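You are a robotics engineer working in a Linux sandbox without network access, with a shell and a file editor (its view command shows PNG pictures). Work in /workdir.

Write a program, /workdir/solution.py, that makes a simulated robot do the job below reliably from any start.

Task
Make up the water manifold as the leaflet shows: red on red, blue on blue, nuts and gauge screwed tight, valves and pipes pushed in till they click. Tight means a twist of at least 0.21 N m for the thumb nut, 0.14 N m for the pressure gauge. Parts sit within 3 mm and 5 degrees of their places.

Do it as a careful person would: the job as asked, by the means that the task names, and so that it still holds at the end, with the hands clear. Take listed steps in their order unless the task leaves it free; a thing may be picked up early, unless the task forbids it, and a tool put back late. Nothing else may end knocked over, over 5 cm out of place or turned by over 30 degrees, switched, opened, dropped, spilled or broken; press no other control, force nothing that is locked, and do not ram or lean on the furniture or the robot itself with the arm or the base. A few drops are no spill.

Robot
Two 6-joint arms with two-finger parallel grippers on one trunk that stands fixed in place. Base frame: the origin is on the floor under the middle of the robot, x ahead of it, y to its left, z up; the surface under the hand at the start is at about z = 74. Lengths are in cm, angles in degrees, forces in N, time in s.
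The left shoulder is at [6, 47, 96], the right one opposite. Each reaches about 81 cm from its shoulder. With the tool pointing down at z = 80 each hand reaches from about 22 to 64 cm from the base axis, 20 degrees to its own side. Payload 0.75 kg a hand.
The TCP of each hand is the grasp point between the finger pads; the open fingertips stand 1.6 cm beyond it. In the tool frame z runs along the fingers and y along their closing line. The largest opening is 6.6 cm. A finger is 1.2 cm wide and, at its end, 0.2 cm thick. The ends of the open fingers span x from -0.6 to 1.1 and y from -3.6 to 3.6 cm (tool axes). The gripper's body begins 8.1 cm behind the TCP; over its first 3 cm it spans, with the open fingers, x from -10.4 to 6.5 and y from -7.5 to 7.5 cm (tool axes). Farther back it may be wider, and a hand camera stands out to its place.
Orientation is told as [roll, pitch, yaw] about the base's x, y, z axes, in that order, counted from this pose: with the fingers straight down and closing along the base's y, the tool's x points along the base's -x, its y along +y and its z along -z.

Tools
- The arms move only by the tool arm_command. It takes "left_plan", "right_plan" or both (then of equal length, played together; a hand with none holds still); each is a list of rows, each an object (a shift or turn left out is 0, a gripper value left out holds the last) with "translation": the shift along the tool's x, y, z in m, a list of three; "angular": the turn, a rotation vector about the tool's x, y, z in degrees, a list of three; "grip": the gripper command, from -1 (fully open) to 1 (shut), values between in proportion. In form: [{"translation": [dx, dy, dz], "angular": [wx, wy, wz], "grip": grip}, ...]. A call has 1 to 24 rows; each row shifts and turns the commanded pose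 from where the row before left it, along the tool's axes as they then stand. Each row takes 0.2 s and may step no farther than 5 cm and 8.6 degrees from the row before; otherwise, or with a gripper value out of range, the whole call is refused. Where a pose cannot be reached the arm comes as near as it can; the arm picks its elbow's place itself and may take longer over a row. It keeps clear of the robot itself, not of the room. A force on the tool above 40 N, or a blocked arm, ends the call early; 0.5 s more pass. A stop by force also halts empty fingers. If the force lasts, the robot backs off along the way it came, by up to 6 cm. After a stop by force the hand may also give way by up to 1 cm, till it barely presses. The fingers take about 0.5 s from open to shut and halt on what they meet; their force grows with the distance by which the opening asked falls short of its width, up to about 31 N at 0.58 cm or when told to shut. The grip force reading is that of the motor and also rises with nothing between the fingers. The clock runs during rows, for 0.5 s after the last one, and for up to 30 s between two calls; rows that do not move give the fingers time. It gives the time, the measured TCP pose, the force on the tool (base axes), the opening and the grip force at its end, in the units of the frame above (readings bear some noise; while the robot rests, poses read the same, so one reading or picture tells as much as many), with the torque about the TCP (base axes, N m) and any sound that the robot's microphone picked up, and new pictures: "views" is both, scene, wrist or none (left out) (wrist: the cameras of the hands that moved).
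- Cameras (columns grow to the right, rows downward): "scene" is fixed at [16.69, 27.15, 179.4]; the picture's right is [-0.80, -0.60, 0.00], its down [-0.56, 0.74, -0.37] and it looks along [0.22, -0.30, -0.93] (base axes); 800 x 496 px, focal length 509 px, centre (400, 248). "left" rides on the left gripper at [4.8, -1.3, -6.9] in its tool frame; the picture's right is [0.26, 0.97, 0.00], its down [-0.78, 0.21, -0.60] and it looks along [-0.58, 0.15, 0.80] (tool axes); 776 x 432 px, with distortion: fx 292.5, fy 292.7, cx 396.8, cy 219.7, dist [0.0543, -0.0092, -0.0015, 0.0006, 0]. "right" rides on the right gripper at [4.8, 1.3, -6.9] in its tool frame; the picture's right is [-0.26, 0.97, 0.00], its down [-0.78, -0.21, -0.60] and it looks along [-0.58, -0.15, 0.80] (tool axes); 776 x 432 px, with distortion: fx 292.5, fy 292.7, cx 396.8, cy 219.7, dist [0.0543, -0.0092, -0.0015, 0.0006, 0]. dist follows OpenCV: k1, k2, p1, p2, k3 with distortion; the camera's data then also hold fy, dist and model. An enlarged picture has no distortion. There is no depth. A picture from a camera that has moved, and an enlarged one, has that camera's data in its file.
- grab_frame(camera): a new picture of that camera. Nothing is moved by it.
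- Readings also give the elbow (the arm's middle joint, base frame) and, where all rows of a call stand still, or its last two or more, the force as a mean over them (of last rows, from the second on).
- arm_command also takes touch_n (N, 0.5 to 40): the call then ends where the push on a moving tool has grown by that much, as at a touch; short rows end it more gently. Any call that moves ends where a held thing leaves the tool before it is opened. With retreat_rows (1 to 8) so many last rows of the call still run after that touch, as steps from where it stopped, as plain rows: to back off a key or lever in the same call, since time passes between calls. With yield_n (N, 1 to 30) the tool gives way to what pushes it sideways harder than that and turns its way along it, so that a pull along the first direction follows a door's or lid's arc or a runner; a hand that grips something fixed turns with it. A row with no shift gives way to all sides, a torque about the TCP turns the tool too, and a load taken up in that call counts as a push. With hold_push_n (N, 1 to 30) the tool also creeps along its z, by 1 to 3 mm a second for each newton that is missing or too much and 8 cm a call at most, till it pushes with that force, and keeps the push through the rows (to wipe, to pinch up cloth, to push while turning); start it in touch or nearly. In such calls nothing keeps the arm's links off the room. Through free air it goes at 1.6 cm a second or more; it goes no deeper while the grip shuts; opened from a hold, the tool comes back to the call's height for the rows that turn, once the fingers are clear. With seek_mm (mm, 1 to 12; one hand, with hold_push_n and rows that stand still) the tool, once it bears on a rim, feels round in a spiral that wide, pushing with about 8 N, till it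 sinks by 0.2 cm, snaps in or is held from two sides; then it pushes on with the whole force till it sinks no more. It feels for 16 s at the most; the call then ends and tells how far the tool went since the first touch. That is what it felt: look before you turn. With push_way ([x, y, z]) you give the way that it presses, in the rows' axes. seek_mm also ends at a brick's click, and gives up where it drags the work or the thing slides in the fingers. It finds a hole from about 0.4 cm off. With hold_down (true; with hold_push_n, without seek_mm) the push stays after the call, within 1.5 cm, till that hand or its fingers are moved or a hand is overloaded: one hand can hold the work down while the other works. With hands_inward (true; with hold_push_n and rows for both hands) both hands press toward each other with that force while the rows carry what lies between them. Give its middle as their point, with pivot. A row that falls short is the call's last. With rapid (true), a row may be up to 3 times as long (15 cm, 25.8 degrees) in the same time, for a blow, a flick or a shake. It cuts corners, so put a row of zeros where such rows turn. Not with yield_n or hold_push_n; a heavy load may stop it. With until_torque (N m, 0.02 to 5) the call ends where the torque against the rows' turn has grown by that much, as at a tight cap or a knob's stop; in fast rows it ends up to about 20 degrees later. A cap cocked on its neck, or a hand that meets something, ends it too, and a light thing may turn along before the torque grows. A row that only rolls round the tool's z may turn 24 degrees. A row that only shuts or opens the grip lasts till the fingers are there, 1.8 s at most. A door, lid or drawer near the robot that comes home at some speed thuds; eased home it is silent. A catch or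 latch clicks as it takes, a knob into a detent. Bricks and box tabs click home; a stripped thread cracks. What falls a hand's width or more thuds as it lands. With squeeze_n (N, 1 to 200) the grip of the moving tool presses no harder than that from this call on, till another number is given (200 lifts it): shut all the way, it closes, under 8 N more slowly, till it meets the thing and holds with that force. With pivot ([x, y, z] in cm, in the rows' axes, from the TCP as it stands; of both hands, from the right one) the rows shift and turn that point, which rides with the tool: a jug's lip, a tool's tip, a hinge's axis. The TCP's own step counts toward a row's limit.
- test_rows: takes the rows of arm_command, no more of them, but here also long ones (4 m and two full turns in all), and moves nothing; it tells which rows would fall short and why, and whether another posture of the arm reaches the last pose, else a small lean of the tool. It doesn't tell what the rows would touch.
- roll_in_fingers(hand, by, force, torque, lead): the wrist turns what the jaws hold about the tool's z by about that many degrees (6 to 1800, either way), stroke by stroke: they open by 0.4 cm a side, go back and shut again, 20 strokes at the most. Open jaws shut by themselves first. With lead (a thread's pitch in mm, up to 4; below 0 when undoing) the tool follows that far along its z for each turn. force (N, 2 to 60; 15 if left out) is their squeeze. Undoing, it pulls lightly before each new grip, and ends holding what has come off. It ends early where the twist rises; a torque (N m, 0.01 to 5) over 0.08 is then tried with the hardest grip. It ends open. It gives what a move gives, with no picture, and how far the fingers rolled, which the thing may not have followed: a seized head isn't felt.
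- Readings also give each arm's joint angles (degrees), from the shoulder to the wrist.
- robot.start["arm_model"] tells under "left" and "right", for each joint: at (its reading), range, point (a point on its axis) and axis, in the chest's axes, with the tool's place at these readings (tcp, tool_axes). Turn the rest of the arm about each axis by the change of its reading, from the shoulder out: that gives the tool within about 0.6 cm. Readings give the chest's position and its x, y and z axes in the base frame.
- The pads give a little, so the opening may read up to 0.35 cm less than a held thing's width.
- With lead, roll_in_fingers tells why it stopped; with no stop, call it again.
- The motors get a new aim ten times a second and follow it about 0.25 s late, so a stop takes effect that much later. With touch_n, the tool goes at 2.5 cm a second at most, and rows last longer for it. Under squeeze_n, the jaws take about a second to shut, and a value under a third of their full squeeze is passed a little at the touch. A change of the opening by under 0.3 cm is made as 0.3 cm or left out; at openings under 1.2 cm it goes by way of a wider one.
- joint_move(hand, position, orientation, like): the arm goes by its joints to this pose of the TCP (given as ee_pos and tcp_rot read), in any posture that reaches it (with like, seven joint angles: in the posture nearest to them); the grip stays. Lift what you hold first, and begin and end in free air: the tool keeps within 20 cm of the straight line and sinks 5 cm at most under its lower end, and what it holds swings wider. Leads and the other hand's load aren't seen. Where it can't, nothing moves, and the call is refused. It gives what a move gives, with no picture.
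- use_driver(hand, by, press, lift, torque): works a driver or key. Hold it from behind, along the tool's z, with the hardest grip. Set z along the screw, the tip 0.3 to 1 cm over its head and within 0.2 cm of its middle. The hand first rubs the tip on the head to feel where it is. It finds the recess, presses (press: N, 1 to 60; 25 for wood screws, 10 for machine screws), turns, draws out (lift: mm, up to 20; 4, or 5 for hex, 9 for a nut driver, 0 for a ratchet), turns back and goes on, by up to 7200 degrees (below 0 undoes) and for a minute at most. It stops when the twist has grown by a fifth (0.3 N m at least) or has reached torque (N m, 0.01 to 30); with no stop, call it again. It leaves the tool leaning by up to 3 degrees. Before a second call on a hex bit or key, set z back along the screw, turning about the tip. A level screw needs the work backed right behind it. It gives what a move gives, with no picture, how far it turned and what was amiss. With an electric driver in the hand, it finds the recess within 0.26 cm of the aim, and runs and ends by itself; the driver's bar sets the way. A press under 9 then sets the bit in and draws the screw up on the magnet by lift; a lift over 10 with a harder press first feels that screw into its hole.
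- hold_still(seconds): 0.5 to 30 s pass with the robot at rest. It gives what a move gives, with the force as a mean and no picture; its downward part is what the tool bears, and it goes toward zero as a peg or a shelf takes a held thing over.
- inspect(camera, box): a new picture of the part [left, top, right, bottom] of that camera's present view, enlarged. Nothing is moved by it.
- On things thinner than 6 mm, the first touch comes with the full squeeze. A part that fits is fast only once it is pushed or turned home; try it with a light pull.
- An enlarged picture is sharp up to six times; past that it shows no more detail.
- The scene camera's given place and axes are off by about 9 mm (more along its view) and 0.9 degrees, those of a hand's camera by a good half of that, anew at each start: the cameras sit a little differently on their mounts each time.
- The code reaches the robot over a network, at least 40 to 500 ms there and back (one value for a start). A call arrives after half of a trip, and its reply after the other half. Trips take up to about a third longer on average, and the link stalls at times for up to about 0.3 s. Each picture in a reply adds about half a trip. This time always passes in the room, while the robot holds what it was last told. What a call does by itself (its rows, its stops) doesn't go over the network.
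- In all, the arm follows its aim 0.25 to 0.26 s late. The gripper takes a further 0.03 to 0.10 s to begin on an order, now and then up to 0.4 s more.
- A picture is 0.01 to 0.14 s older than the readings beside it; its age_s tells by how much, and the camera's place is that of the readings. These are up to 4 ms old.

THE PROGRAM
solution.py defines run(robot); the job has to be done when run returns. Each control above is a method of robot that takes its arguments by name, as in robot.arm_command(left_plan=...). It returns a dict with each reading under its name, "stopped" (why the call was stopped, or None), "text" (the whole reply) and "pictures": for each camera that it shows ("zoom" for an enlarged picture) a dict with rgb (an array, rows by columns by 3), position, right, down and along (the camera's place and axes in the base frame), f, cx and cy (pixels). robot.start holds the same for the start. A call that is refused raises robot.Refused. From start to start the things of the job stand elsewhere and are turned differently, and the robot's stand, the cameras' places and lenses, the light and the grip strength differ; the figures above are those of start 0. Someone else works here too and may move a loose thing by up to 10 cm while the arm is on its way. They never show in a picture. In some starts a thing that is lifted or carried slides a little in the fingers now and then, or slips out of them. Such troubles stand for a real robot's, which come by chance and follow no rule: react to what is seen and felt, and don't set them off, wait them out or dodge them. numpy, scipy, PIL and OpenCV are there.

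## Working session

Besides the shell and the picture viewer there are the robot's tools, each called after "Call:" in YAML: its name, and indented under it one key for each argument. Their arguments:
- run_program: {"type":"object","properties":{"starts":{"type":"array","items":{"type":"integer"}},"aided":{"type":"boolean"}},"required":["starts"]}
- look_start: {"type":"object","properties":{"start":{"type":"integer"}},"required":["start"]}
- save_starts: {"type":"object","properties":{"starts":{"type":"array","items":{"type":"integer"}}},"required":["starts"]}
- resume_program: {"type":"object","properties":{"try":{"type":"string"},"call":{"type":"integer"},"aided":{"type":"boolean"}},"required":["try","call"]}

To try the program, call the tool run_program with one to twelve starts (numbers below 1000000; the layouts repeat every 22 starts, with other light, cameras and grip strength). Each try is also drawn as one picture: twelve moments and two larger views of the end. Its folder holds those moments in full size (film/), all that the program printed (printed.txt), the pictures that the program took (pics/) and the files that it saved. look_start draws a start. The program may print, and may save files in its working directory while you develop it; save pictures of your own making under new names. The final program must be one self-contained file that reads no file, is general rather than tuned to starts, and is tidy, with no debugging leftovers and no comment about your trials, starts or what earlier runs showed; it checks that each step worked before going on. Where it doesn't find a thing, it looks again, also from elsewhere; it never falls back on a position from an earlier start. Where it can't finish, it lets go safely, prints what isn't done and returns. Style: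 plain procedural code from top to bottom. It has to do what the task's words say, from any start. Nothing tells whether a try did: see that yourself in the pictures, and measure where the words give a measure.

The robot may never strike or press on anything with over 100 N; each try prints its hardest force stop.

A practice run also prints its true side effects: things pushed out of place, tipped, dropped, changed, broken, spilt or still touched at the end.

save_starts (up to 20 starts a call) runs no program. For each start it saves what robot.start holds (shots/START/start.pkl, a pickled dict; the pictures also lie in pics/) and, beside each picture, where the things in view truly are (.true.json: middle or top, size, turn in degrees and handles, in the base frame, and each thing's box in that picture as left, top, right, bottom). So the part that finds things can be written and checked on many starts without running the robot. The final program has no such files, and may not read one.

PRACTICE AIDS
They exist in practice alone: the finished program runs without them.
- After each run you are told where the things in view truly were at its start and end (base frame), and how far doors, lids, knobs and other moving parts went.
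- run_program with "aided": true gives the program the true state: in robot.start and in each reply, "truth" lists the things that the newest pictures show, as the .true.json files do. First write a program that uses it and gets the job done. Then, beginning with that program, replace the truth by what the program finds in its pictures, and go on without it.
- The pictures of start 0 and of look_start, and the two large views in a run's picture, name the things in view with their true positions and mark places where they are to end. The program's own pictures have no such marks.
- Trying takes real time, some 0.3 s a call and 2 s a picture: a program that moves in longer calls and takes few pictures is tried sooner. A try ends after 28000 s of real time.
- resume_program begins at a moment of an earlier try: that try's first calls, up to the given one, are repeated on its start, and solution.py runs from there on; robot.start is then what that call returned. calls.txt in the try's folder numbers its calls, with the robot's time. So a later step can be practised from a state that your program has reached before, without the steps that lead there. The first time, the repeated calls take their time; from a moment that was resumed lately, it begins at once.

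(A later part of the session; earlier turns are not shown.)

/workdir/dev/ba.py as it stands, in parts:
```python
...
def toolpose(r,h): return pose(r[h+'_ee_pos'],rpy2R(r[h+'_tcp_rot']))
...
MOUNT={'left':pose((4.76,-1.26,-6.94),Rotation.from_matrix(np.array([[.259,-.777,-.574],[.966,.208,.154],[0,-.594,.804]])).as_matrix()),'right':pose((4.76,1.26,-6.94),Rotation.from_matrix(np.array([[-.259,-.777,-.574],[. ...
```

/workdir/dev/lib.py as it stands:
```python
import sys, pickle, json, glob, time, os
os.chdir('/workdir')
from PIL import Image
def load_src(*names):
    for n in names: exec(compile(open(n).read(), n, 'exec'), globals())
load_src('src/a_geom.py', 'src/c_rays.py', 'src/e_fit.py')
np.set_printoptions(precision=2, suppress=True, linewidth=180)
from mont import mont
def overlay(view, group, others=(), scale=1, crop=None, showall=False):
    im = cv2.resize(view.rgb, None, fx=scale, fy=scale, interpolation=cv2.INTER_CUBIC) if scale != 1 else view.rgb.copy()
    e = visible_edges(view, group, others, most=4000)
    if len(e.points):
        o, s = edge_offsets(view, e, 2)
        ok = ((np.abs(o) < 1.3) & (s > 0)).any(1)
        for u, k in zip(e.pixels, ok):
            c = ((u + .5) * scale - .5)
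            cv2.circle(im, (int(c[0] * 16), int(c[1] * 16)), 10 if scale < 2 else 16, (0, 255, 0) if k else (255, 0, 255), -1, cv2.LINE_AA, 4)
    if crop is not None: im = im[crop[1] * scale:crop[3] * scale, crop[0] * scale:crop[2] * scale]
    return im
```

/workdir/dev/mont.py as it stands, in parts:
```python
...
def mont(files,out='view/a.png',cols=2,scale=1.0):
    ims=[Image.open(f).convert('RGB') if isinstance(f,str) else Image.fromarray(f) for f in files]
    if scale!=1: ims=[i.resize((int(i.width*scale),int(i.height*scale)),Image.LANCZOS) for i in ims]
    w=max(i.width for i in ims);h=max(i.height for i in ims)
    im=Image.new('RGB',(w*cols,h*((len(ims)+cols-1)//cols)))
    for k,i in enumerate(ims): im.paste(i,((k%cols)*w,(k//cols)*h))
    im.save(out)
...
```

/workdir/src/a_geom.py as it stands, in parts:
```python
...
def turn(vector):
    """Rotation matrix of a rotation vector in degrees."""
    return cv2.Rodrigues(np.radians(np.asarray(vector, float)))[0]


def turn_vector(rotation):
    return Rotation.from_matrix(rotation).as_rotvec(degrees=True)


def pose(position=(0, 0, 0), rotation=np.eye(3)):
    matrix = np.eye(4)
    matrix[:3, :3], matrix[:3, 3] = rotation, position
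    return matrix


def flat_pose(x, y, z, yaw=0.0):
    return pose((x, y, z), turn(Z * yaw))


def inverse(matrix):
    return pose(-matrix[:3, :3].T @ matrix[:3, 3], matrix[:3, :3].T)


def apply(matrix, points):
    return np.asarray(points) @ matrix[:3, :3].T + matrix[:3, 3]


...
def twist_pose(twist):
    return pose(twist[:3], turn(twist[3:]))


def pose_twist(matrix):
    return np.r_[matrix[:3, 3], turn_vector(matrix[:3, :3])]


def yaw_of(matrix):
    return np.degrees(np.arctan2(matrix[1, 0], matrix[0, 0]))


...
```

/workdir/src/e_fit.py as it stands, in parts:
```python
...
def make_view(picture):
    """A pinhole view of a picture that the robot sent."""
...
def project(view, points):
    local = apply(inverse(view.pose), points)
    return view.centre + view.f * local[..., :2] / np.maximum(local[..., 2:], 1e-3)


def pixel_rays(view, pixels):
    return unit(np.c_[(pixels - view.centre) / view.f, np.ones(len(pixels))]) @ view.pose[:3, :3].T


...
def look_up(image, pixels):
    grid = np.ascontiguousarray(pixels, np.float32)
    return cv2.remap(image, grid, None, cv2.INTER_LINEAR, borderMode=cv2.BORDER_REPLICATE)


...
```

```bash
cd /workdir && cat > src/b_arm_model.py <<'EOF'
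# ---------------------------------------------------------------- the arm's geometry

TOOL_DOWN = np.diag([-1.0, 1.0, -1.0])
JOINT_LOW, JOINT_HIGH = np.array([-175, -104, 2, -175, -105, -175]), np.array([175, 70, 178, 175, 126, 175])
UPPER_ARM, UPPER_BEND, FOREARM, HAND_LENGTH = 30.6, 11.3, 30.0, 20.0


def tool_rotation(azimuth, lean=0.0):
    """The tool pointing down, its camera behind it as seen along the azimuth, and its tip leaning that way."""
    return turn(Z * azimuth) @ turn(Y * -lean) @ TOOL_DOWN


def forward(shoulder, joints):
    """The tool's pose at these joint angles, and a point and the direction of each joint's axis."""
    frame, points, axes = pose(shoulder), [], []
    bends = joints + np.array([0, UPPER_BEND, -UPPER_BEND, 0, 0, 0])
    for axis, angle, length in zip((Z, Y, Y, Z, Y, Z), bends, (0, UPPER_ARM, FOREARM, 0, HAND_LENGTH, 0)):
        points.append(frame[:3, 3])
        axes.append(frame[:3, :3] @ axis)
        frame = frame @ pose(rotation=turn(axis * angle)) @ pose(Z * length)
    return frame, np.array(points), np.array(axes)


def jacobian(shoulder, joints):
    """The tool's shift and turn, in the base's axes, for one degree of each joint."""
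    tool, points, axes = forward(shoulder, joints)
    return np.r_[np.radians(np.cross(axes, tool[:3, 3] - points)).T, axes.T]


def backward(shoulder, tools):
    """Joint angles (elbow up, wrist not flipped) for one tool pose or many, and the reach that is left."""
    wrist = tools[..., :3, 3] - HAND_LENGTH * tools[..., :3, 2] - shoulder
    away = np.linalg.norm(wrist, axis=-1)
    waist = np.arctan2(wrist[..., 1], wrist[..., 0])
    elbow = np.arccos(np.clip((away ** 2 - UPPER_ARM ** 2 - FOREARM ** 2) / (2 * UPPER_ARM * FOREARM), -1, 1))
    upper = np.arccos(wrist[..., 2] / away) - np.arctan2(FOREARM * np.sin(elbow), UPPER_ARM + FOREARM * np.cos(elbow))
    forearm = Rotation.from_euler('ZY', np.stack([waist, upper + elbow], -1)).as_matrix()
    rest = np.swapaxes(forearm, -1, -2) @ tools[..., :3, :3]
    angles = np.stack([waist, upper, elbow, np.arctan2(rest[..., 1, 2], rest[..., 0, 2]),
                       np.arccos(np.clip(rest[..., 2, 2], -1, 1)), np.arctan2(rest[..., 2, 1], -rest[..., 2, 0])], -1)
    return np.degrees(angles) - np.array([0, UPPER_BEND, -UPPER_BEND, 0, 0, 0]), UPPER_ARM + FOREARM - away


def base_twist(start, end):
    """The shift and turn from one pose to another, in the base's axes."""
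    return np.r_[end[:3, 3] - start[:3, 3], turn_vector(end[:3, :3] @ start[:3, :3].T)]


def twisted(matrix, twist):
    return pose(matrix[:3, 3] + twist[:3], turn(twist[3:]) @ matrix[:3, :3])


EOF
sed -i "s#load_src('src/a_geom.py', 'src/c_rays.py', 'src/e_fit.py')#load_src('src/a_geom.py', 'src/b_arm_model.py', 'src/c_rays.py', 'src/e_fit.py')#" dev/lib.py
cat > dev/m2.py <<'EOF'
__import__('sys').path.insert(0,'/workdir/dev')
from ba import *
for s in range(0,20,3):
    st=pickle.load(open(f'shots/{s}/start.pkl','rb')); print(st['chest position'],st['arm_model']['left']['point'][1],st['arm_model']['right']['point'][1],st['chest axes'][0])
L=pickle.load(open('runs/004_start0/log.pkl','rb'))
SH={'left':np.array([6.02,47,96.01]),'right':np.array([6.02,-47,96.01])}
prev=None
for i,l in enumerate(L):
    if l[0]!='arm_command': continue
    h='left' if 'left_plan' in l[1] else 'right'; r=l[2]
    T=toolpose(r,h); q,m=backward(SH[h],T); qr=np.delete(r[h+'_joint angles'],2)*(np.array([-1,1,1,-1,1,-1]) if h=='left' else 1)
    qc,_=backward(SH[h],pose(*l[3][h]))
    tau=jacobian(SH[h],q).T@np.r_[np.array(r[h+'_force'])/100*57.3,r[h+'_ft_torque']]
    print(i,h[0],'q',q,'mdl %.2f'%np.abs(q-qr).max(),'dq',(q-prev) if prev is not None and np.abs(q-prev).max()<5 else np.sign(q-(prev if prev is not None else 0)).astype(int),'lag',qc-q,'tau',-tau)
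    prev=q
EOF
python3 dev/m2.py
```

```text
[0.02, 0.0, 96.01] [6.0, 47.0, 0.0] [6.0, -47.0, 0.0] [1.0, 0.0, 0.0]
[-0.01, 0.0, 96.0] [6.0, 47.0, 0.0] [6.0, -47.0, 0.0] [1.0, 0.0, 0.0]
[0.01, -0.01, 96.0] [6.0, 47.0, 0.0] [6.0, -47.0, 0.0] [1.0, 0.0, 0.0]
[0.0, -0.01, 96.0] [6.0, 47.0, 0.0] [6.0, -47.0, 0.0] [1.0, 0.0, 0.0]
[-0.01, 0.01, 96.0] [6.0, 47.0, 0.0] [6.0, -47.0, 0.0] [1.0, 0.0, 0.0]
[-0.0, 0.0, 96.0] [6.0, 47.0, 0.0] [6.0, -47.0, 0.0] [1.0, 0.0, 0.0]
[-0.01, 0.0, 96.0] [6.0, 47.0, 0.0] [6.0, -47.0, 0.0] [1.0, 0.0, 0.0]
1 l q [ 23.66 -28.65 125.64  -1.06  83.59  24.08] mdl 0.15 dq [ 1 -1  1 -1  1  1] lag [-0.81 -0.22 -0.69  1.06  0.32 -1.23] tau [ 0.08 -0.68 -2.18  0.   -0.5   0.04]
2 r q [-22.68 -28.08 124.64   0.5   83.54 -22.94] mdl 0.18 dq [-1  1 -1  1 -1 -1] lag [-0.17 -0.78  0.31 -0.5   0.37  0.08] tau [ 0.11  0.41  3.04  0.06  2.01 -0.04]
7 l q [-52.1   27.67  70.69  -0.19  81.33  -2.47] mdl 0.09 dq [-1  1 -1 -1 -1  1] lag [-0.35  0.72 -0.34  0.19 -0.07  0.02] tau [-0.78 -2.28 -5.97 -0.28 -3.77  0.04]
8 l q [-52.18  31.08  77.55  -0.16  70.27  -2.33] mdl 0.25 dq [-1  1  1  1 -1  1] lag [-0.27  0.97  0.42  0.16 -0.28 -0.12] tau [0.   2.75 2.57 0.06 0.6  0.05]
9 l q [-59.04  35.04  71.76   0.05  72.69 -58.75] mdl 0.16 dq [-1  1 -1  1  1 -1] lag [-0.4   0.78 -0.48 -0.05  0.19 -0.69] tau [-0.34 -2.1  -6.1  -0.3  -3.82 -0.07]
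10 l q [-56.02  34.72  74.17   0.74  52.62  -1.6 ] mdl 0.27 dq [ 1 -1  1  1 -1  1] lag [ 0.14 -1.61  0.33 -0.36 -0.23  0.55] tau [ 0.58  1.01  6.2   0.09  4.1  -0.03]
11 l q [-48.78  22.26  92.09  -0.18  65.92  41.19] mdl 0.19 dq [ 1 -1  1 -1  1  1] lag [ 0.07 -1.23  0.18  0.18  0.78  0.1 ] tau [-0.1   0.07  5.11  0.1   3.84  0.08]
12 l q [-45.79  34.85  68.33  -0.14  76.33  94.14] mdl 0.13 dq [ 1  1 -1  1  1  1] lag [-0.01  0.92 -0.89  0.14  0.47  0.06] tau [ 0.2  -2.38 -6.31 -0.03 -3.99 -0.  ]
13 l q [-51.48  35.89  64.18  -0.3   94.42  -1.16] mdl 0.18 dq [-1  1 -1 -1  1 -1] lag [-0.26  0.53 -0.47 -0.16  0.44 -0.56] tau [-0.2  -1.38 -4.05 -0.2  -2.49 -0.04]
14 l q [-33.22   8.96 101.1   -0.68  70.95 -32.39] mdl 0.19 dq [ 1 -1  1 -1 -1 -1] lag [-0.07 -1.28  0.57  0.68 -0.31 -0.9 ] tau [ 0.15  0.4   4.71  0.09  2.78 -0.03]
15 l q [-25.76  17.61  92.73  -0.71  69.9  -25.32] mdl 0.13 dq [ 1  1 -1 -1 -1  1] lag [-0.22  1.03 -0.83  0.71 -0.44 -0.67] tau [ 0.2  -1.49 -5.23 -0.03 -3.3  -0.02]
16 l q [-17.68   6.86 110.36  -0.98  63.75  52.66] mdl 0.16 dq [ 1 -1  1 -1 -1  1] lag [-0.25 -1.39  0.51  0.98 -0.09 -0.59] tau [ 0.34 -0.26  3.54  0.15  2.49 -0.01]
17 l q [-17.65   6.87 110.35  -0.97  63.76  52.89] mdl 0.15 dq [ 0.03  0.01 -0.01  0.    0.01  0.23] lag [-0.24 -1.23  0.3   0.97 -0.04 -0.78] tau [ 0.15 -0.42  2.66  0.11  2.2   0.05]
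18 l q [-17.66   6.85 110.37  -0.97  63.75  52.88] mdl 0.17 dq [-0.   -0.02  0.02 -0.   -0.01 -0.  ] lag [-0.18 -1.06  0.06  0.97  0.02 -0.72] tau [ 0.03 -1.47  0.45  0.01  1.29  0.01]
19 l q [-17.52   6.9  110.3   -1.04  63.85  53.04] mdl 0.10 dq [ 0.13  0.05 -0.06 -0.06  0.1   0.16] lag [-0.27 -0.94 -0.09  1.04 -0.02 -0.83] tau [ 0.17 -1.75 -1.48  0.1   0.2   0.04]
20 l q [-17.53   6.9  110.25  -1.04  63.91  53.03] mdl 0.15 dq [-0.01 -0.   -0.06  0.    0.06 -0.01] lag [-0.21 -0.78 -0.25  1.04 -0.03 -0.77] tau [ 0.44 -2.44 -3.43  0.15 -0.78 -0.  ]
21 l q [-17.38   6.82 109.85  -1.01  64.02  53.17] mdl 0.25 dq [ 0.15 -0.08 -0.39  0.03  0.11  0.14] lag [-0.22 -0.21 -0.51  1.01  0.02 -0.77] tau [ 0.21 -1.78 -3.73  0.07 -1.3  -0.01]
22 l q [-17.38   6.82 109.85  -1.01  64.02  53.17] mdl 0.25 dq [0. 0. 0. 0. 0. 0.] lag [-0.27 -0.38 -0.29  1.01 -0.03 -0.81] tau [ 0.46 -1.81 -3.82  0.19 -1.36 -0.01]
23 l q [-17.33   6.82 109.85  -1.01  64.03  53.22] mdl 0.25 dq [ 0.05  0.   -0.    0.    0.    0.05] lag [-0.36 -0.54 -0.07  1.01 -0.09 -0.91] tau [ 0.09 -0.89 -0.37  0.09  0.2   0.03]
24 l q [-17.33   6.82 109.85  -1.01  64.03  53.22] mdl 0.25 dq [0. 0. 0. 0. 0. 0.] lag [-0.51 -1.03  0.58  1.01 -0.25 -1.06] tau [-0.09  0.54  3.86 -0.03  2.35 -0.02]
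25 l q [-17.47   6.38 110.82  -1.08  64.08  53.11] mdl 0.12 dq [-0.14 -0.44  0.97 -0.07  0.05 -0.11] lag [-0.62 -1.39  0.68  1.08 -0.57 -1.2 ] tau [-0.17  0.22  4.47 -0.11  2.59 -0.03]
26 l q [-17.43   6.31 111.09  -1.08  63.88  53.16] mdl 0.19 dq [ 0.04 -0.07  0.26 -0.   -0.19  0.05] lag [-0.35 -1.43  0.56  1.08 -0.41 -0.94] tau [0.35 0.17 4.5  0.23 2.58 0.02]
27 l q [-17.2    6.25 111.08  -1.01  63.87  53.35] mdl 0.08 dq [ 0.22 -0.06 -0.01  0.07 -0.01  0.19] lag [-0.27 -1.47  0.7   1.01 -0.43 -0.82] tau [0.23 0.19 5.03 0.19 3.03 0.04]
28 l q [-16.47   5.94 111.49  -0.99  63.78  54.08] mdl 0.16 dq [ 0.73 -0.3   0.41  0.02 -0.09  0.73] lag [-0.22 -1.42  0.62  0.99 -0.41 -0.77] tau [0.34 0.09 4.62 0.21 2.82 0.02]
29 l q [-16.45   5.96 111.47  -0.99  63.78  54.1 ] mdl 0.14 dq [ 0.02  0.01 -0.02  0.    0.    0.02] lag [-0.55 -1.33  0.51  0.99 -0.39 -1.1 ] tau [-0.11 -0.03  3.8  -0.07  2.24 -0.04]
30 l q [-17.07   5.97 111.45  -1.01  63.78  53.49] mdl 0.13 dq [-0.61  0.02 -0.02 -0.01 -0.   -0.61] lag [-0.71 -1.09  0.2   1.01 -0.3  -1.27] tau [-0.31 -0.88  1.13 -0.22  0.98 -0.07]
31 l q [-17.12   5.97 111.45  -1.01  63.78  53.44] mdl 0.15 dq [-0.05 -0.    0.   -0.   -0.   -0.05] lag [-0.66 -1.26 -0.01  1.01  0.07 -1.22] tau [-0.29 -1.42 -0.16 -0.2   0.88 -0.05]
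32 l q [-17.17   5.94 111.54  -1.03  64.08  53.39] mdl 0.24 dq [-0.05 -0.03  0.09 -0.02  0.3  -0.04] lag [-0.61 -1.4  -0.31  1.03  0.14 -1.17] tau [-0.63 -2.56 -1.49 -0.32  0.6   0.02]
33 l q [-17.25   5.55 111.12  -1.02  64.89  53.29] mdl 0.15 dq [-0.09 -0.39 -0.43  0.    0.81 -0.1 ] lag [-0.53 -1.41 -0.41  1.02  0.26 -1.07] tau [-0.19 -2.75 -2.05 -0.03  0.31  0.02]
34 l q [-17.24   5.53 111.1   -1.02  64.92  53.31] mdl 0.17 dq [ 0.02 -0.02 -0.01  0.    0.04  0.01] lag [-0.54 -1.23 -0.18  1.02 -0.14 -1.09] tau [-0.24 -2.25 -1.19 -0.08  0.18  0.  ]
35 l q [-17.22   5.53 111.11  -1.    64.06  53.33] mdl 0.17 dq [ 0.02 -0.    0.01  0.02 -0.87  0.02] lag [-0.56 -0.82  0.33  1.   -0.21 -1.11] tau [-0.21  0.01  2.69 -0.03  1.46 -0.  ]
36 l q [-17.23   5.55 111.08  -1.    64.06  53.32] mdl 0.15 dq [-0.01  0.02 -0.03 -0.    0.01 -0.01] lag [-0.55 -0.84  0.36  1.   -0.22 -1.1 ] tau [-0.6   0.18  2.94 -0.23  1.55  0.01]
37 l q [-17.23   5.55 111.08  -1.    64.06  53.32] mdl 0.15 dq [0. 0. 0. 0. 0. 0.] lag [-0.55 -0.84  0.36  1.   -0.22 -1.1 ] tau [-0.37  0.27  3.04 -0.11  1.58 -0.01]
39 l q [ 23.69 -27.37 125.29  -1.14  83.47  24.42] mdl 0.09 dq [ 1 -1  1 -1  1 -1] lag [-0.83 -1.5  -0.33  1.14  0.44 -1.57] tau [ 0.08 -1.18 -0.52 -0.02  1.15 -0.03]
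40 r q [52.52 28.   71.09 -0.5  81.03  2.8 ] mdl 0.10 dq [ 1  1 -1  1 -1 -1] lag [-0.07  0.38 -0.73  0.5   0.22 -0.35] tau [ 0.09 -1.74 -4.84 -0.1  -2.95 -0.03]
41 r q [52.49 31.73 77.49 -0.65 70.5   2.91] mdl 0.11 dq [-1  1  1 -1 -1  1] lag [-0.04  0.31  0.47  0.65 -0.51 -0.46] tau [-0.23  2.12  1.57 -0.22  0.05 -0.07]
42 r q [59.45 35.64 71.71 -0.81 72.78 59.49] mdl 0.11 dq [ 1  1 -1 -1  1  1] lag [-0.01  0.19 -0.42  0.81  0.11 -0.05] tau [ 0.05 -1.2  -4.51 -0.09 -2.9  -0.  ]
43 r q [56.1  35.06 74.38 -1.43 52.88  1.63] mdl 0.23 dq [-1 -1  1 -1 -1 -1] lag [-0.23 -1.95  0.11  1.06 -0.48 -0.58] tau [-0.29 -1.98  1.41  0.03  1.51  0.02]
44 r q [ 48.78  22.62  91.96  -0.34  66.07 -40.88] mdl 0.16 dq [-1 -1  1  1  1 -1] lag [-0.07 -1.59  0.31  0.34  0.63 -0.41] tau [ 0.02 -0.09  3.97 -0.06  3.19 -0.04]
45 r q [ 46.04  35.1   68.26  -0.59  76.3  -93.82] mdl 0.16 dq [-1  1 -1 -1  1 -1] lag [-0.24  0.66 -0.82  0.59  0.49 -0.38] tau [ 0.33 -1.49 -4.71 -0.02 -3.04 -0.06]
46 r q [ 25.31   3.43 108.15  -0.17  69.04  24.77] mdl 0.07 dq [-1 -1  1  1 -1  1] lag [-0.18 -0.92  0.28  0.17  0.01  0.36] tau [-0.18  0.2   3.59 -0.16  2.24 -0.01]
47 r q [18.23 28.47 79.51 -0.1  71.74 18.36] mdl 0.21 dq [-1  1 -1  1  1 -1] lag [-0.16  0.66 -0.57  0.1   0.2  -0.29] tau [-0.09 -1.7  -4.47  0.08 -2.47  0.03]
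48 r q [ 11.77   4.91 112.72   0.16  63.34 -58.  ] mdl 0.12 dq [-1 -1  1  1 -1 -1] lag [-0.13 -1.18  0.43 -0.16 -0.22 -0.36] tau [-0.22 -0.37  3.23 -0.17  1.98 -0.02]
49 r q [ 11.77   4.63 113.07   0.13  63.05 -58.08] mdl 0.17 dq [ 0.01 -0.28  0.35 -0.03 -0.29 -0.08] lag [-0.13 -0.9   0.08 -0.13  0.07 -0.28] tau [-0.   -0.16  3.53 -0.13  2.03 -0.06]
50 r q [ 11.76   4.54 113.17   0.17  62.91 -58.12] mdl 0.17 dq [-0.02 -0.09  0.1   0.04 -0.14 -0.04] lag [-0.12 -0.81 -0.02 -0.17  0.21 -0.24] tau [-0.09 -0.12  3.8  -0.16  2.22 -0.06]
52 r q [ 11.49   4.52 113.22   0.22  62.96 -58.41] mdl 0.22 dq [-0.26 -0.02  0.06  0.06  0.06 -0.29] lag [ 0.15 -0.79 -0.07 -0.22  0.16  0.05] tau [-0.15 -1.56 -0.33  0.08  0.89  0.05]
```

```bash
cd /workdir && cat > dev/m3.py <<'EOF'
__import__('sys').path.insert(0,'/workdir/dev')
from ba import *
from scipy.optimize import least_squares
L=pickle.load(open('runs/004_start0/log.pkl','rb'))
shots,W,PP=pickle.load(open('/tmp/m1.pkl','rb'))
SH={'left':np.array([6.0,47,96.0]),'right':np.array([6.0,-47,96.0])}
for h in ('left','right'):
    D=[]
    for s in shots:
        r=L[s.i][2]
        if h not in r['pictures'] or s.share<.45: continue
        T=toolpose(r,h); given=make_view(r['pictures'][h]).pose
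        D.append((s.i,T,backward(SH[h],T)[0],inverse(T)@given,s.view.pose))
    print(h,'given mount',pose_twist(inverse(MOUNT[h])@D[0][3]),np.std([pose_twist(inverse(MOUNT[h])@d[3]) for d in D],0))
    def grav(q):
        T,p,a=forward(SH[h],q)
        com=[(p[1]+p[2])/2,(p[2]+p[3])/2,p[4],apply(T,(-1,0,-10))]; m=[.8,.6,.2,.9]
        first=[1,2,3,5]
        return np.array([sum(np.cross(c-p[j],-Z*w*9.81)@a[j] for c,w,f in zip(com,m,first) if f>=j)/100 for j in range(6)])
    for model in (0,1,2):
        def pred(x,d):
            q=d[2]+x[:6]+(x[12:18]*grav(d[2]) if model>=1 else 0)+(x[18:24]*np.tanh(grav(d[2])/0.05) if model>=2 else 0)
            return twisted(d[1],base_twist(forward(SH[h],d[2])[0],forward(SH[h],q)[0]))@MOUNT[h]@twist_pose(x[6:12])
        def res(x): return np.r_[np.concatenate([base_twist(pred(x,d),d[4])/np.array([.05]*3+[.15]*3) for d in D]),x/np.array([3]*6+[.3]*6+[2]*6+[1]*6)]
        o=least_squares(res,np.zeros(24)); x=o.x
        R=np.array([base_twist(pred(x,d),d[4]) for d in D])
        print(model,'dq',x[:6],'mount',x[6:12],'sag',x[12:18],'bl',x[18:],'rms',np.sqrt((R**2).mean(0)))
    for d in D:
        Tt=d[4]@inverse(MOUNT[h]@twist_pose(x[6:12]))
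        print(d[0],d[2],'err q',backward(SH[h],Tt)[0]-d[2],'grav',grav(d[2]),base_twist(d[1],Tt)[:3])
EOF
python3 dev/m3.py
```

```text
left given mount [-0.1  -0.   -0.09 -0.25 -0.04  0.2 ] [0.01 0.02 0.02 0.04 0.04 0.02]
0 dq [ 1.3  -0.78  0.96 -3.54 -0.38  2.21] mount [ 0.01  0.37 -0.15 -0.47  0.06  0.07] sag [0. 0. 0. 0. 0. 0.] bl [0. 0. 0. 0. 0. 0.] rms [0.09 0.06 0.05 0.1  0.08 0.11]
1 dq [ 1.32 -1.2  -0.21 -3.51 -0.23  2.21] mount [-0.    0.29 -0.03 -0.44  0.04  0.06] sag [-0.    0.04  0.28 -0.27  0.24 -0.06] bl [0. 0. 0. 0. 0. 0.] rms [0.08 0.06 0.04 0.07 0.12 0.11]
2 dq [ 1.32 -1.09 -0.28 -3.51 -0.25  2.2 ] mount [-0.    0.29 -0.03 -0.42  0.04  0.06] sag [ 0.    0.04  0.3  -0.03  0.07 -0.05] bl [ 0.   -0.12 -0.03 -0.04  0.04 -0.27] rms [0.08 0.06 0.04 0.07 0.11 0.11]
7 [-52.08  27.69  70.63  -0.19  81.37  -2.45] err q [ 1.18 -1.01  1.08 -3.37 -0.39  2.  ] grav [ 0.    8.14  4.17 -0.    0.09 -0.  ] [-0.3   0.14  0.34]
9 [-59.02  35.06  71.72   0.05  72.73 -58.73] err q [ 1.26 -1.04  1.27 -3.43 -0.52  2.2 ] grav [ 0.    8.56  4.   -0.07  0.05 -0.  ] [-0.17  0.25  0.31]
10 [-56.    34.74  74.12   0.73  52.65  -1.58] err q [ 1.23 -0.96  1.04 -3.35 -0.21  1.85] grav [ 0.    8.8   4.26 -0.01  0.36  0.  ] [0.06 0.43 0.35]
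11 [-48.76  22.28  92.04  -0.18  65.95  41.21] err q [ 1.28 -0.95  0.85 -3.52 -0.18  2.06] grav [ 0.    7.3   3.82  0.06  0.06 -0.  ] [-0.28  0.12  0.36]
12 [-45.77  34.87  68.27  -0.14  76.37  94.16] err q [ 1.29 -1.18  1.42 -3.56 -0.59  2.19] grav [0.   8.56 4.01 0.09 0.   0.  ] [-0.26  0.19  0.37]
13 [-51.46  35.92  64.12  -0.29  94.46  -1.15] err q [ 1.28 -1.01  1.19 -3.44 -0.57  2.36] grav [ 0.    8.55  3.92  0.   -0.14 -0.  ] [-0.26  0.08  0.31]
14 [-33.2    8.98 101.05  -0.68  70.98 -32.38] err q [ 1.51 -0.79  0.58 -3.66 -0.01  2.58] grav [ 0.    6.12  3.93 -0.04  0.06 -0.  ] [-0.31 -0.04  0.3 ]
15 [-25.75  17.63  92.67  -0.71  69.93 -25.31] err q [ 1.47 -0.89  0.69 -3.58  0.02  2.39] grav [ 0.    6.99  3.94 -0.03  0.08 -0.  ] [-0.29  0.05  0.37]
16 [-17.67   6.88 110.3   -0.98  63.78  52.66] err q [ 1.66 -0.8   0.58 -3.69 -0.05  2.56] grav [ 0.    5.67  3.7   0.07  0.04 -0.  ] [-0.23 -0.05  0.29]
right given mount [ 0.01 -0.03 -0.   -0.27  0.12 -0.13] [0.02 0.01 0.01 0.04 0.04 0.04]
0 dq [ 0.17 -0.22 -0.92 -0.29  1.06  3.65] mount [-0.15 -0.07  0.07  0.16  0.2   0.21] sag [0. 0. 0. 0. 0. 0.] bl [0. 0. 0. 0. 0. 0.] rms [0.06 0.07 0.09 0.28 0.15 0.07]
1 dq [ 0.15  0.78 -1.03 -0.24  0.65  3.63] mount [-0.14  0.12 -0.16  0.01  0.17  0.18] sag [ 0.   -0.1   0.09  1.64  0.26 -0.01] bl [0. 0. 0. 0. 0. 0.] rms [0.04 0.07 0.07 0.25 0.17 0.08]
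2 dq [ 0.15  0.7  -0.82 -0.22  0.73  3.62] mount [-0.15  0.12 -0.17  0.02  0.14  0.16] sag [ 0.   -0.1   0.06  0.69  0.44 -0.01] bl [ 0.    0.08 -0.09  0.06 -0.16 -0.04] rms [0.04 0.07 0.07 0.25 0.17 0.08]
40 [52.5  28.03 71.03 -0.5  81.07  2.78] err q [ 0.08 -0.16 -0.52 -0.09  0.51  3.62] grav [ 0.    8.15  4.16  0.01  0.09 -0.  ] [-0.    0.06  0.4 ]
41 [52.47 31.75 77.44 -0.65 70.54  2.89] err q [ 0.14 -0.17 -0.53 -0.04  0.55  3.47] grav [ 0.    8.29  3.98  0.01  0.09 -0.  ] [-0.02  0.14  0.41]
42 [59.43 35.65 71.66 -0.81 72.81 59.47] err q [ 0.04 -0.21 -0.64  0.08  0.61  3.32] grav [ 0.    8.58  3.98  0.08  0.04 -0.  ] [0.02 0.14 0.51]
43 [56.08 35.08 74.34 -1.43 52.91  1.6 ] err q [ 0.12 -0.19 -0.56  0.25  0.67  3.44] grav [ 0.    8.8   4.24  0.02  0.35 -0.  ] [-0.11  0.17  0.45]
44 [ 48.76  22.64  91.92  -0.34  66.1  -40.9 ] err q [ 0.1  -0.11 -0.58 -0.06  0.65  3.53] grav [ 0.    7.32  3.8  -0.05  0.06  0.  ] [0.03 0.12 0.36]
45 [ 46.03  35.13  68.19  -0.59  76.34 -93.84] err q [ 0.09  0.18 -1.04 -0.12  1.05  3.58] grav [ 0.    8.58  4.01 -0.08 -0.   -0.  ] [0.04 0.1  0.37]
46 [ 25.29   3.46 108.1   -0.17  69.07  24.75] err q [-0.01  0.23 -0.71 -0.26  0.57  3.36] grav [ 0.    5.51  3.9   0.04  0.07 -0.  ] [ 0.2  -0.01  0.21]
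47 [18.22 28.5  79.44 -0.1  71.78 18.35] err q [ 0.48  0.44 -1.11 -0.74  1.06  4.19] grav [ 0.    8.04  4.01  0.03  0.09 -0.  ] [0.09 0.2  0.18]
48 [ 11.76   4.94 112.67   0.16  63.37 -58.01] err q [ 0.29  0.25 -0.67 -0.6   0.59  3.85] grav [ 0.    5.45  3.68 -0.07  0.03  0.  ] [0.17 0.02 0.16]
49 [ 11.77   4.66 113.02   0.13  63.08 -58.09] err q [ 0.23  0.26 -0.67 -0.56  0.61  3.78] grav [ 0.    5.42  3.68 -0.07  0.04  0.  ] [0.16 0.   0.15]
50 [ 11.75   4.57 113.11   0.17  62.94 -58.13] err q [ 0.03  0.18 -0.58 -0.33  0.48  3.46] grav [ 0.    5.41  3.69 -0.07  0.04  0.  ] [ 0.17 -0.05  0.16]
```

```bash
cd /workdir && cat > dev/m4.py <<'EOF'
__import__('sys').path.insert(0,'/workdir/dev')
from ba import *
shots,W,PP=pickle.load(open('/tmp/m1.pkl','rb'))
def on(v,px,z):
    r=pixel_rays(v,np.array([px],float))[0]; e=v.pose[:3,3]; return e+r*(z-e[2])/r[2]
v=shots[1].view; print(v.rgb.shape)
for px in ((147,228),(449,447),(607,259),(193,221)): print('blue',apply(inverse(W[3].pose),on(shots[1].view,px,76.4)))
for px in ((345,19),(647,246),(470,478),(158,228)): print('red',apply(inverse(W[1].pose),on(shots[2].view,px,76.4)))
for w in W[1:]:
    h=W[1] if w.pose[1,3]>0 else W[3]; print(w.kind,(inverse(h.pose)@w.pose)[:3,3],round(yaw_of(inverse(h.pose)@w.pose),1))
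for px in ((432,14),(640,150),(164,338)): print('board',apply(inverse(W[0].pose),on(shots[0].view,px,76.0)))
print('table corner',on(shots[1].view,(722,156),74),'leaflet',on(shots[1].view,(112,196),74),on(shots[0].view,(26,212),74))
print('nut',apply(inverse(W[3].pose),on(shots[1].view,(252,150),78.1)))
# top-down rectified scene pictures
ims=[]
for s in range(20):
    st=pickle.load(open(f'shots/{s}/start.pkl','rb')); v=make_view(st['pictures']['scene'])
    ys,xs=np.meshgrid(np.linspace(75,-70,435),np.linspace(110,15,285))
    px=project(v,np.stack([xs,ys,0*xs+74],-1)); im=look_up(v.rgb,px)
    for x in range(20,110,10): cv2.line(im,(0,(110-x)*3),(8,(110-x)*3),(0,255,0))
    cv2.putText(im,str(s),(12,20),0,.7,(255,255,0),2); ims.append(im)
mont(ims,cols=4)
EOF
python3 dev/m4.py
```

```text
(496, 800, 3)
blue [16.65 20.2   0.06]
blue [-16.06  20.33   0.07]
blue [-15.98  -2.8   -0.03]
blue [14.02 17.09  0.04]
red [ 16.83 -19.87  -0.07]
red [-16.2  -19.76  -0.03]
red [-15.74   2.01   0.  ]
red [17.12  2.5  -0.04]
header [0. 0. 0.] 0.0
bar [  7.69 -11.51  -0.05] -0.0
header [0. 0. 0.] -0.0
bar [ 7.73 11.51  0.02] 0.1
valve [-12.03 -17.04  -2.02] -90.1
pipe [-12.01 -10.02  -2.12] -90.7
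valve [ -5.53 -17.02  -2.06] -90.6
pipe [ -5.52 -10.02  -2.11] -90.7
valve [  0.98 -17.01  -2.05] -89.5
pipe [  0.98 -10.01  -2.13] -90.7
nut [13.99 -9.05 -0.07] -91.0
valve [-12.04  17.04  -1.94] -89.9
pipe [-12.     9.99  -2.08] -90.6
valve [-5.52 17.02 -1.97] -89.8
pipe [-5.5   9.99 -2.08] -90.6
board [16.31  9.83  2.  ]
board [16.4  -9.89  2.  ]
board [-16.45   9.71   2.  ]
table corner [ 26.45 -63.92  74.  ] leaflet [ 67.98 -26.83  74.  ] [65.34 15.   74.  ]
nut [14.01  9.    1.71]
```

View /workdir/view/a.png

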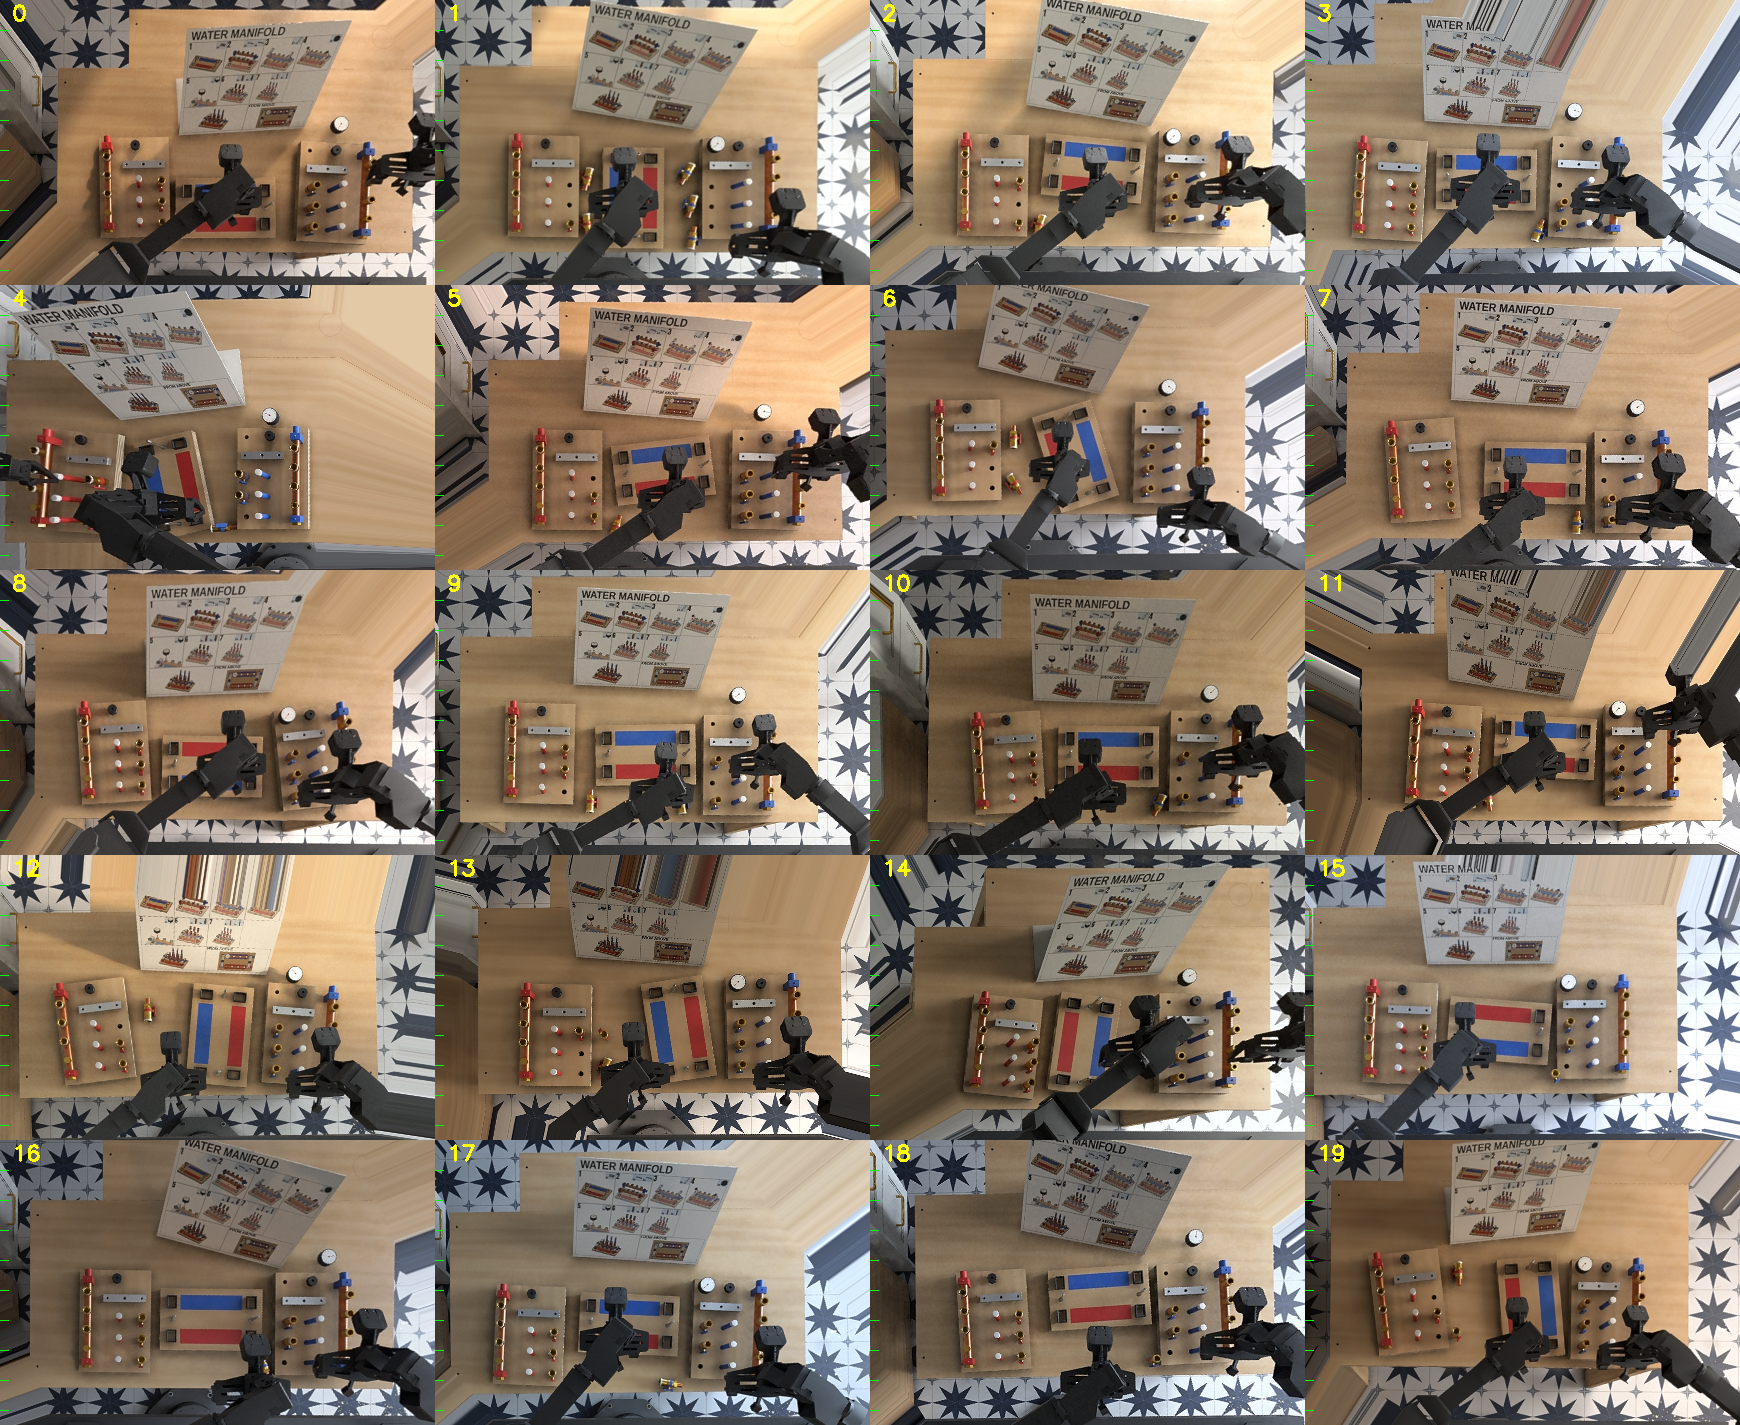

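```bash
cd /workdir && cat > dev/m5.py <<'EOF'
__import__('sys').path.insert(0,'/workdir/dev')
from ba import *
for s in range(20):
    tr=json.load(open(f'shots/{s}/pics/000_scene.true.json'))
    tr=tr if isinstance(tr,list) else [v for v in tr.values() if isinstance(v,list)][0]
    g=lambda n:[t for t in tr if t['name']==n][0]
    b,h,c=g('manifold backboard'),g('hot header'),g('cold header')
    H=flat_pose(*h['centre'],h['yaw'])@pose((-.6,0,0)); C=flat_pose(*c['centre'],c['yaw'])@pose((-.6,0,0))
    hf,hb=apply(H,[(-16.2,-20.2,0),(16.8,-20.2,0)])[:,:2]; cf,cb=apply(C,[(-16.2,20.2,0),(16.8,20.2,0)])[:,:2]
    loose=[(t['centre'][:2],t.get('tilt')) for t in tr if t['name']=='shutoff valve' and abs(t['foot_top_z'][0]-74.4)>.15]
    print(s,'B',b['centre'][:2],b['yaw'],'L',hf.round(0),hb.round(0),'R',cf.round(0),cb.round(0),'gap %.1f %.1f'%(hf[1]-cf[1],hb[1]-cb[1]),[l[0] for l in loose])
EOF
python3 dev/m5.py
```

```text
0 B [40.3, -0.4] -89.0 L [30. 18.] [63. 18.] R [ 30. -23.] [ 63. -25.] gap 41.2 43.5 []
1 B [43.9, 8.6] 0.0 L [31. 27.] [64. 26.] R [ 30. -14.] [ 63. -14.] gap 40.4 39.8 [[50.2, 24.2], [34.9, 24.2], [41.3, -10.1], [30.7, -11.8]]
2 B [51.4, 1.3] -95.0 L [29. 23.] [62. 22.] R [ 31. -19.] [ 64. -20.] gap 41.5 42.1 [[32.9, 19.5]]
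3 B [48.6, 15.4] -91.0 L [28. 37.] [61. 35.] R [29. -5.] [62. -6.] gap 41.4 40.8 []
4 B [44.8, 17.7] 12.0 L [29. 37.] [62. 35.] R [30. -4.] [63. -4.] gap 41.1 38.8 [[31.2, 0.3]]
5 B [49.7, -2.4] -84.0 L [30. 18.] [63. 18.] R [ 30. -24.] [ 63. -25.] gap 42.4 43.0 [[31.0, 12.7]]
6 B [50.0, 8.2] -163.0 L [36. 33.] [68. 33.] R [ 34. -10.] [ 67. -11.] gap 43.1 43.7 [[56.7, 28.0], [40.7, 28.6]]
7 B [47.7, -1.4] -91.0 L [33. 22.] [66. 25.] R [ 28. -20.] [ 61. -20.] gap 42.6 45.5 []
8 B [43.2, 6.5] 90.0 L [32. 26.] [65. 28.] R [ 29. -17.] [ 61. -13.] gap 42.8 41.7 []
9 B [47.9, 4.3] -89.0 L [32. 28.] [65. 27.] R [ 28. -15.] [ 61. -15.] gap 42.4 41.8 [[32.7, 21.9], [32.2, -8.1]]
10 B [48.0, -4.0] -90.0 L [30. 16.] [63. 18.] R [ 30. -24.] [ 63. -24.] gap 39.8 42.7 [[33.2, 14.4], [32.2, -20.2]]
11 B [49.6, -4.4] -93.0 L [30. 18.] [62. 16.] R [ 30. -24.] [ 63. -24.] gap 41.9 39.6 [[32.5, 14.5]]
12 B [50.8, -0.6] -5.0 L [37. 27.] [70. 31.] R [ 35. -14.] [ 68. -17.] gap 40.7 47.6 [[59.5, 22.4]]
13 B [51.5, -5.2] 8.0 L [33. 23.] [66. 23.] R [ 36. -21.] [ 69. -20.] gap 44.1 42.9 [[39.2, 19.5], [49.7, 18.9]]
14 B [47.3, 4.6] 172.0 L [29. 22.] [62. 18.] R [ 31. -20.] [ 64. -20.] gap 41.4 37.9 []
15 B [51.3, 9.8] 85.0 L [33. 31.] [66. 29.] R [35. -9.] [68. -9.] gap 39.9 38.2 [[36.0, -7.6]]
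16 B [48.4, 6.6] -91.0 L [31. 26.] [64. 26.] R [ 30. -14.] [ 63. -14.] gap 40.1 39.5 [[33.0, -10.3]]
17 B [48.8, 10.8] -93.0 L [28. 33.] [61. 31.] R [30. -9.] [ 63. -11.] gap 42.4 42.4 [[28.3, -3.1]]
18 B [57.0, -0.5] -87.0 L [34. 22.] [67. 24.] R [ 34. -20.] [ 67. -19.] gap 42.0 42.6 [[35.5, -16.8]]
19 B [55.4, -0.4] -175.0 L [42. 26.] [74. 30.] R [ 38. -13.] [ 71. -14.] gap 39.4 44.0 [[45.3, 24.4], [66.3, 24.1]]
```

```bash
cd /workdir && cat > dev/m6.py <<'EOF'
__import__('sys').path.insert(0,'/workdir/dev')
from ba import *
SH={'left':np.array([6.0,47,96.0]),'right':np.array([6.0,-47,96.0])}
rows=[]
for f in sorted(glob.glob('runs/*/log.pkl')):
    L=pickle.load(open(f,'rb'))
    for i,l in enumerate(L):
        if l[0]!='arm_command': continue
        h='left' if 'left_plan' in l[1] else 'right'; r=l[2]
        q,m=backward(SH[h],toolpose(r,h))
        if q[2]<60: rows.append((q[2],f[5:8],i,q,r[h+'_force'],r[h+'_ft_torque'],r['stopped']))
for r in sorted(rows,key=lambda r:r[0])[:45]: print(*r[1:])
EOF
python3 dev/m6.py
```

```text
005 9 [-38.25  71.2   18.07   0.09  90.94  51.36] [-14.0, 14.6, 0.2] [-0.27, -0.59, -0.06] None
005 9 [-38.13  70.57  19.35  -0.03  90.44  51.47] [-18.3, 17.7, -0.2] [-0.36, -0.58, -0.09] None
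005 10 [-38.6   71.28  19.52  -0.41  90.03  51.3 ] [-10.4, 7.7, -2.3] [-0.13, -0.35, -0.02] None
005 10 [-38.62  70.7   19.88  -0.39  89.75  51.29] [11.9, -9.4, 0.6] [0.22, 0.27, -0.08] None
005 8 [-37.89  64.4   31.68  -0.03  84.28  52.31] [-29.1, 21.5, -0.1] [-0.17, -0.54, 0.01] None
005 8 [-37.91  64.13  32.3   -0.25  83.89  52.22] [-28.2, 21.3, 0.6] [-0.18, -0.53, 0.02] None
005 7 [-39.43  55.36  49.56   0.04  75.5   50.66] [-23.6, 20.8, 0.0] [-0.29, -0.51, -0.01] None
005 7 [-39.52  55.29  49.68  -0.1   75.47  50.51] [-24.3, 21.9, -0.8] [-0.29, -0.5, -0.02] None
005 11 [-38.04  40.03  54.05  -0.4   86.75  51.89] [19.6, -16.8, 1.2] [-0.12, -0.34, 0.03] None
005 11 [-37.98  39.53  54.77  -0.34  86.45  51.94] [19.6, -15.5, 1.2] [-0.18, -0.28, 0.0] None
007 54 [59.63 34.21 56.16 -1.59 87.03 -0.08] [-9.8, -17.0, -6.0] [0.33, -0.07, 0.0] None
007 89 [ 59.63  34.55  56.33  -1.69  86.92 -26.88] [-2.0, -3.5, -2.5] [-0.12, 0.16, 0.0] None
007 84 [59.54 34.22 56.99 -1.57 86.62 62.38] [-9.4, -16.7, -8.4] [0.3, -0.09, 0.03] None
007 63 [10.46 45.   57.12  3.64 55.98 -5.78] [-12.7, -1.4, 1.8] [-0.16, 0.39, 0.07] None
007 39 [59.62 33.43 57.47 -1.69 86.1  -0.07] [-8.8, -15.9, -5.3] [0.3, -0.07, -0.02] None
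007 25 [ 59.13  36.4   58.8   -0.65  85.12 -30.61] [-2.8, -5.0, -0.9] [-0.06, -0.11, -0.01] None
007 64 [10.4  49.67 59.37  4.04 48.07 -6.47] [1.8, 0.0, 3.9] [-0.16, 0.37, 0.06] None
007 72 [10.25 46.62 59.48  3.93 51.43 -6.47] [-18.7, -4.3, -0.9] [0.16, -0.34, -0.01] None
007 23 [59.14 35.93 59.66 -0.72 84.44 59.11] [-9.5, -16.4, -4.9] [0.39, -0.1, 0.04] None
```

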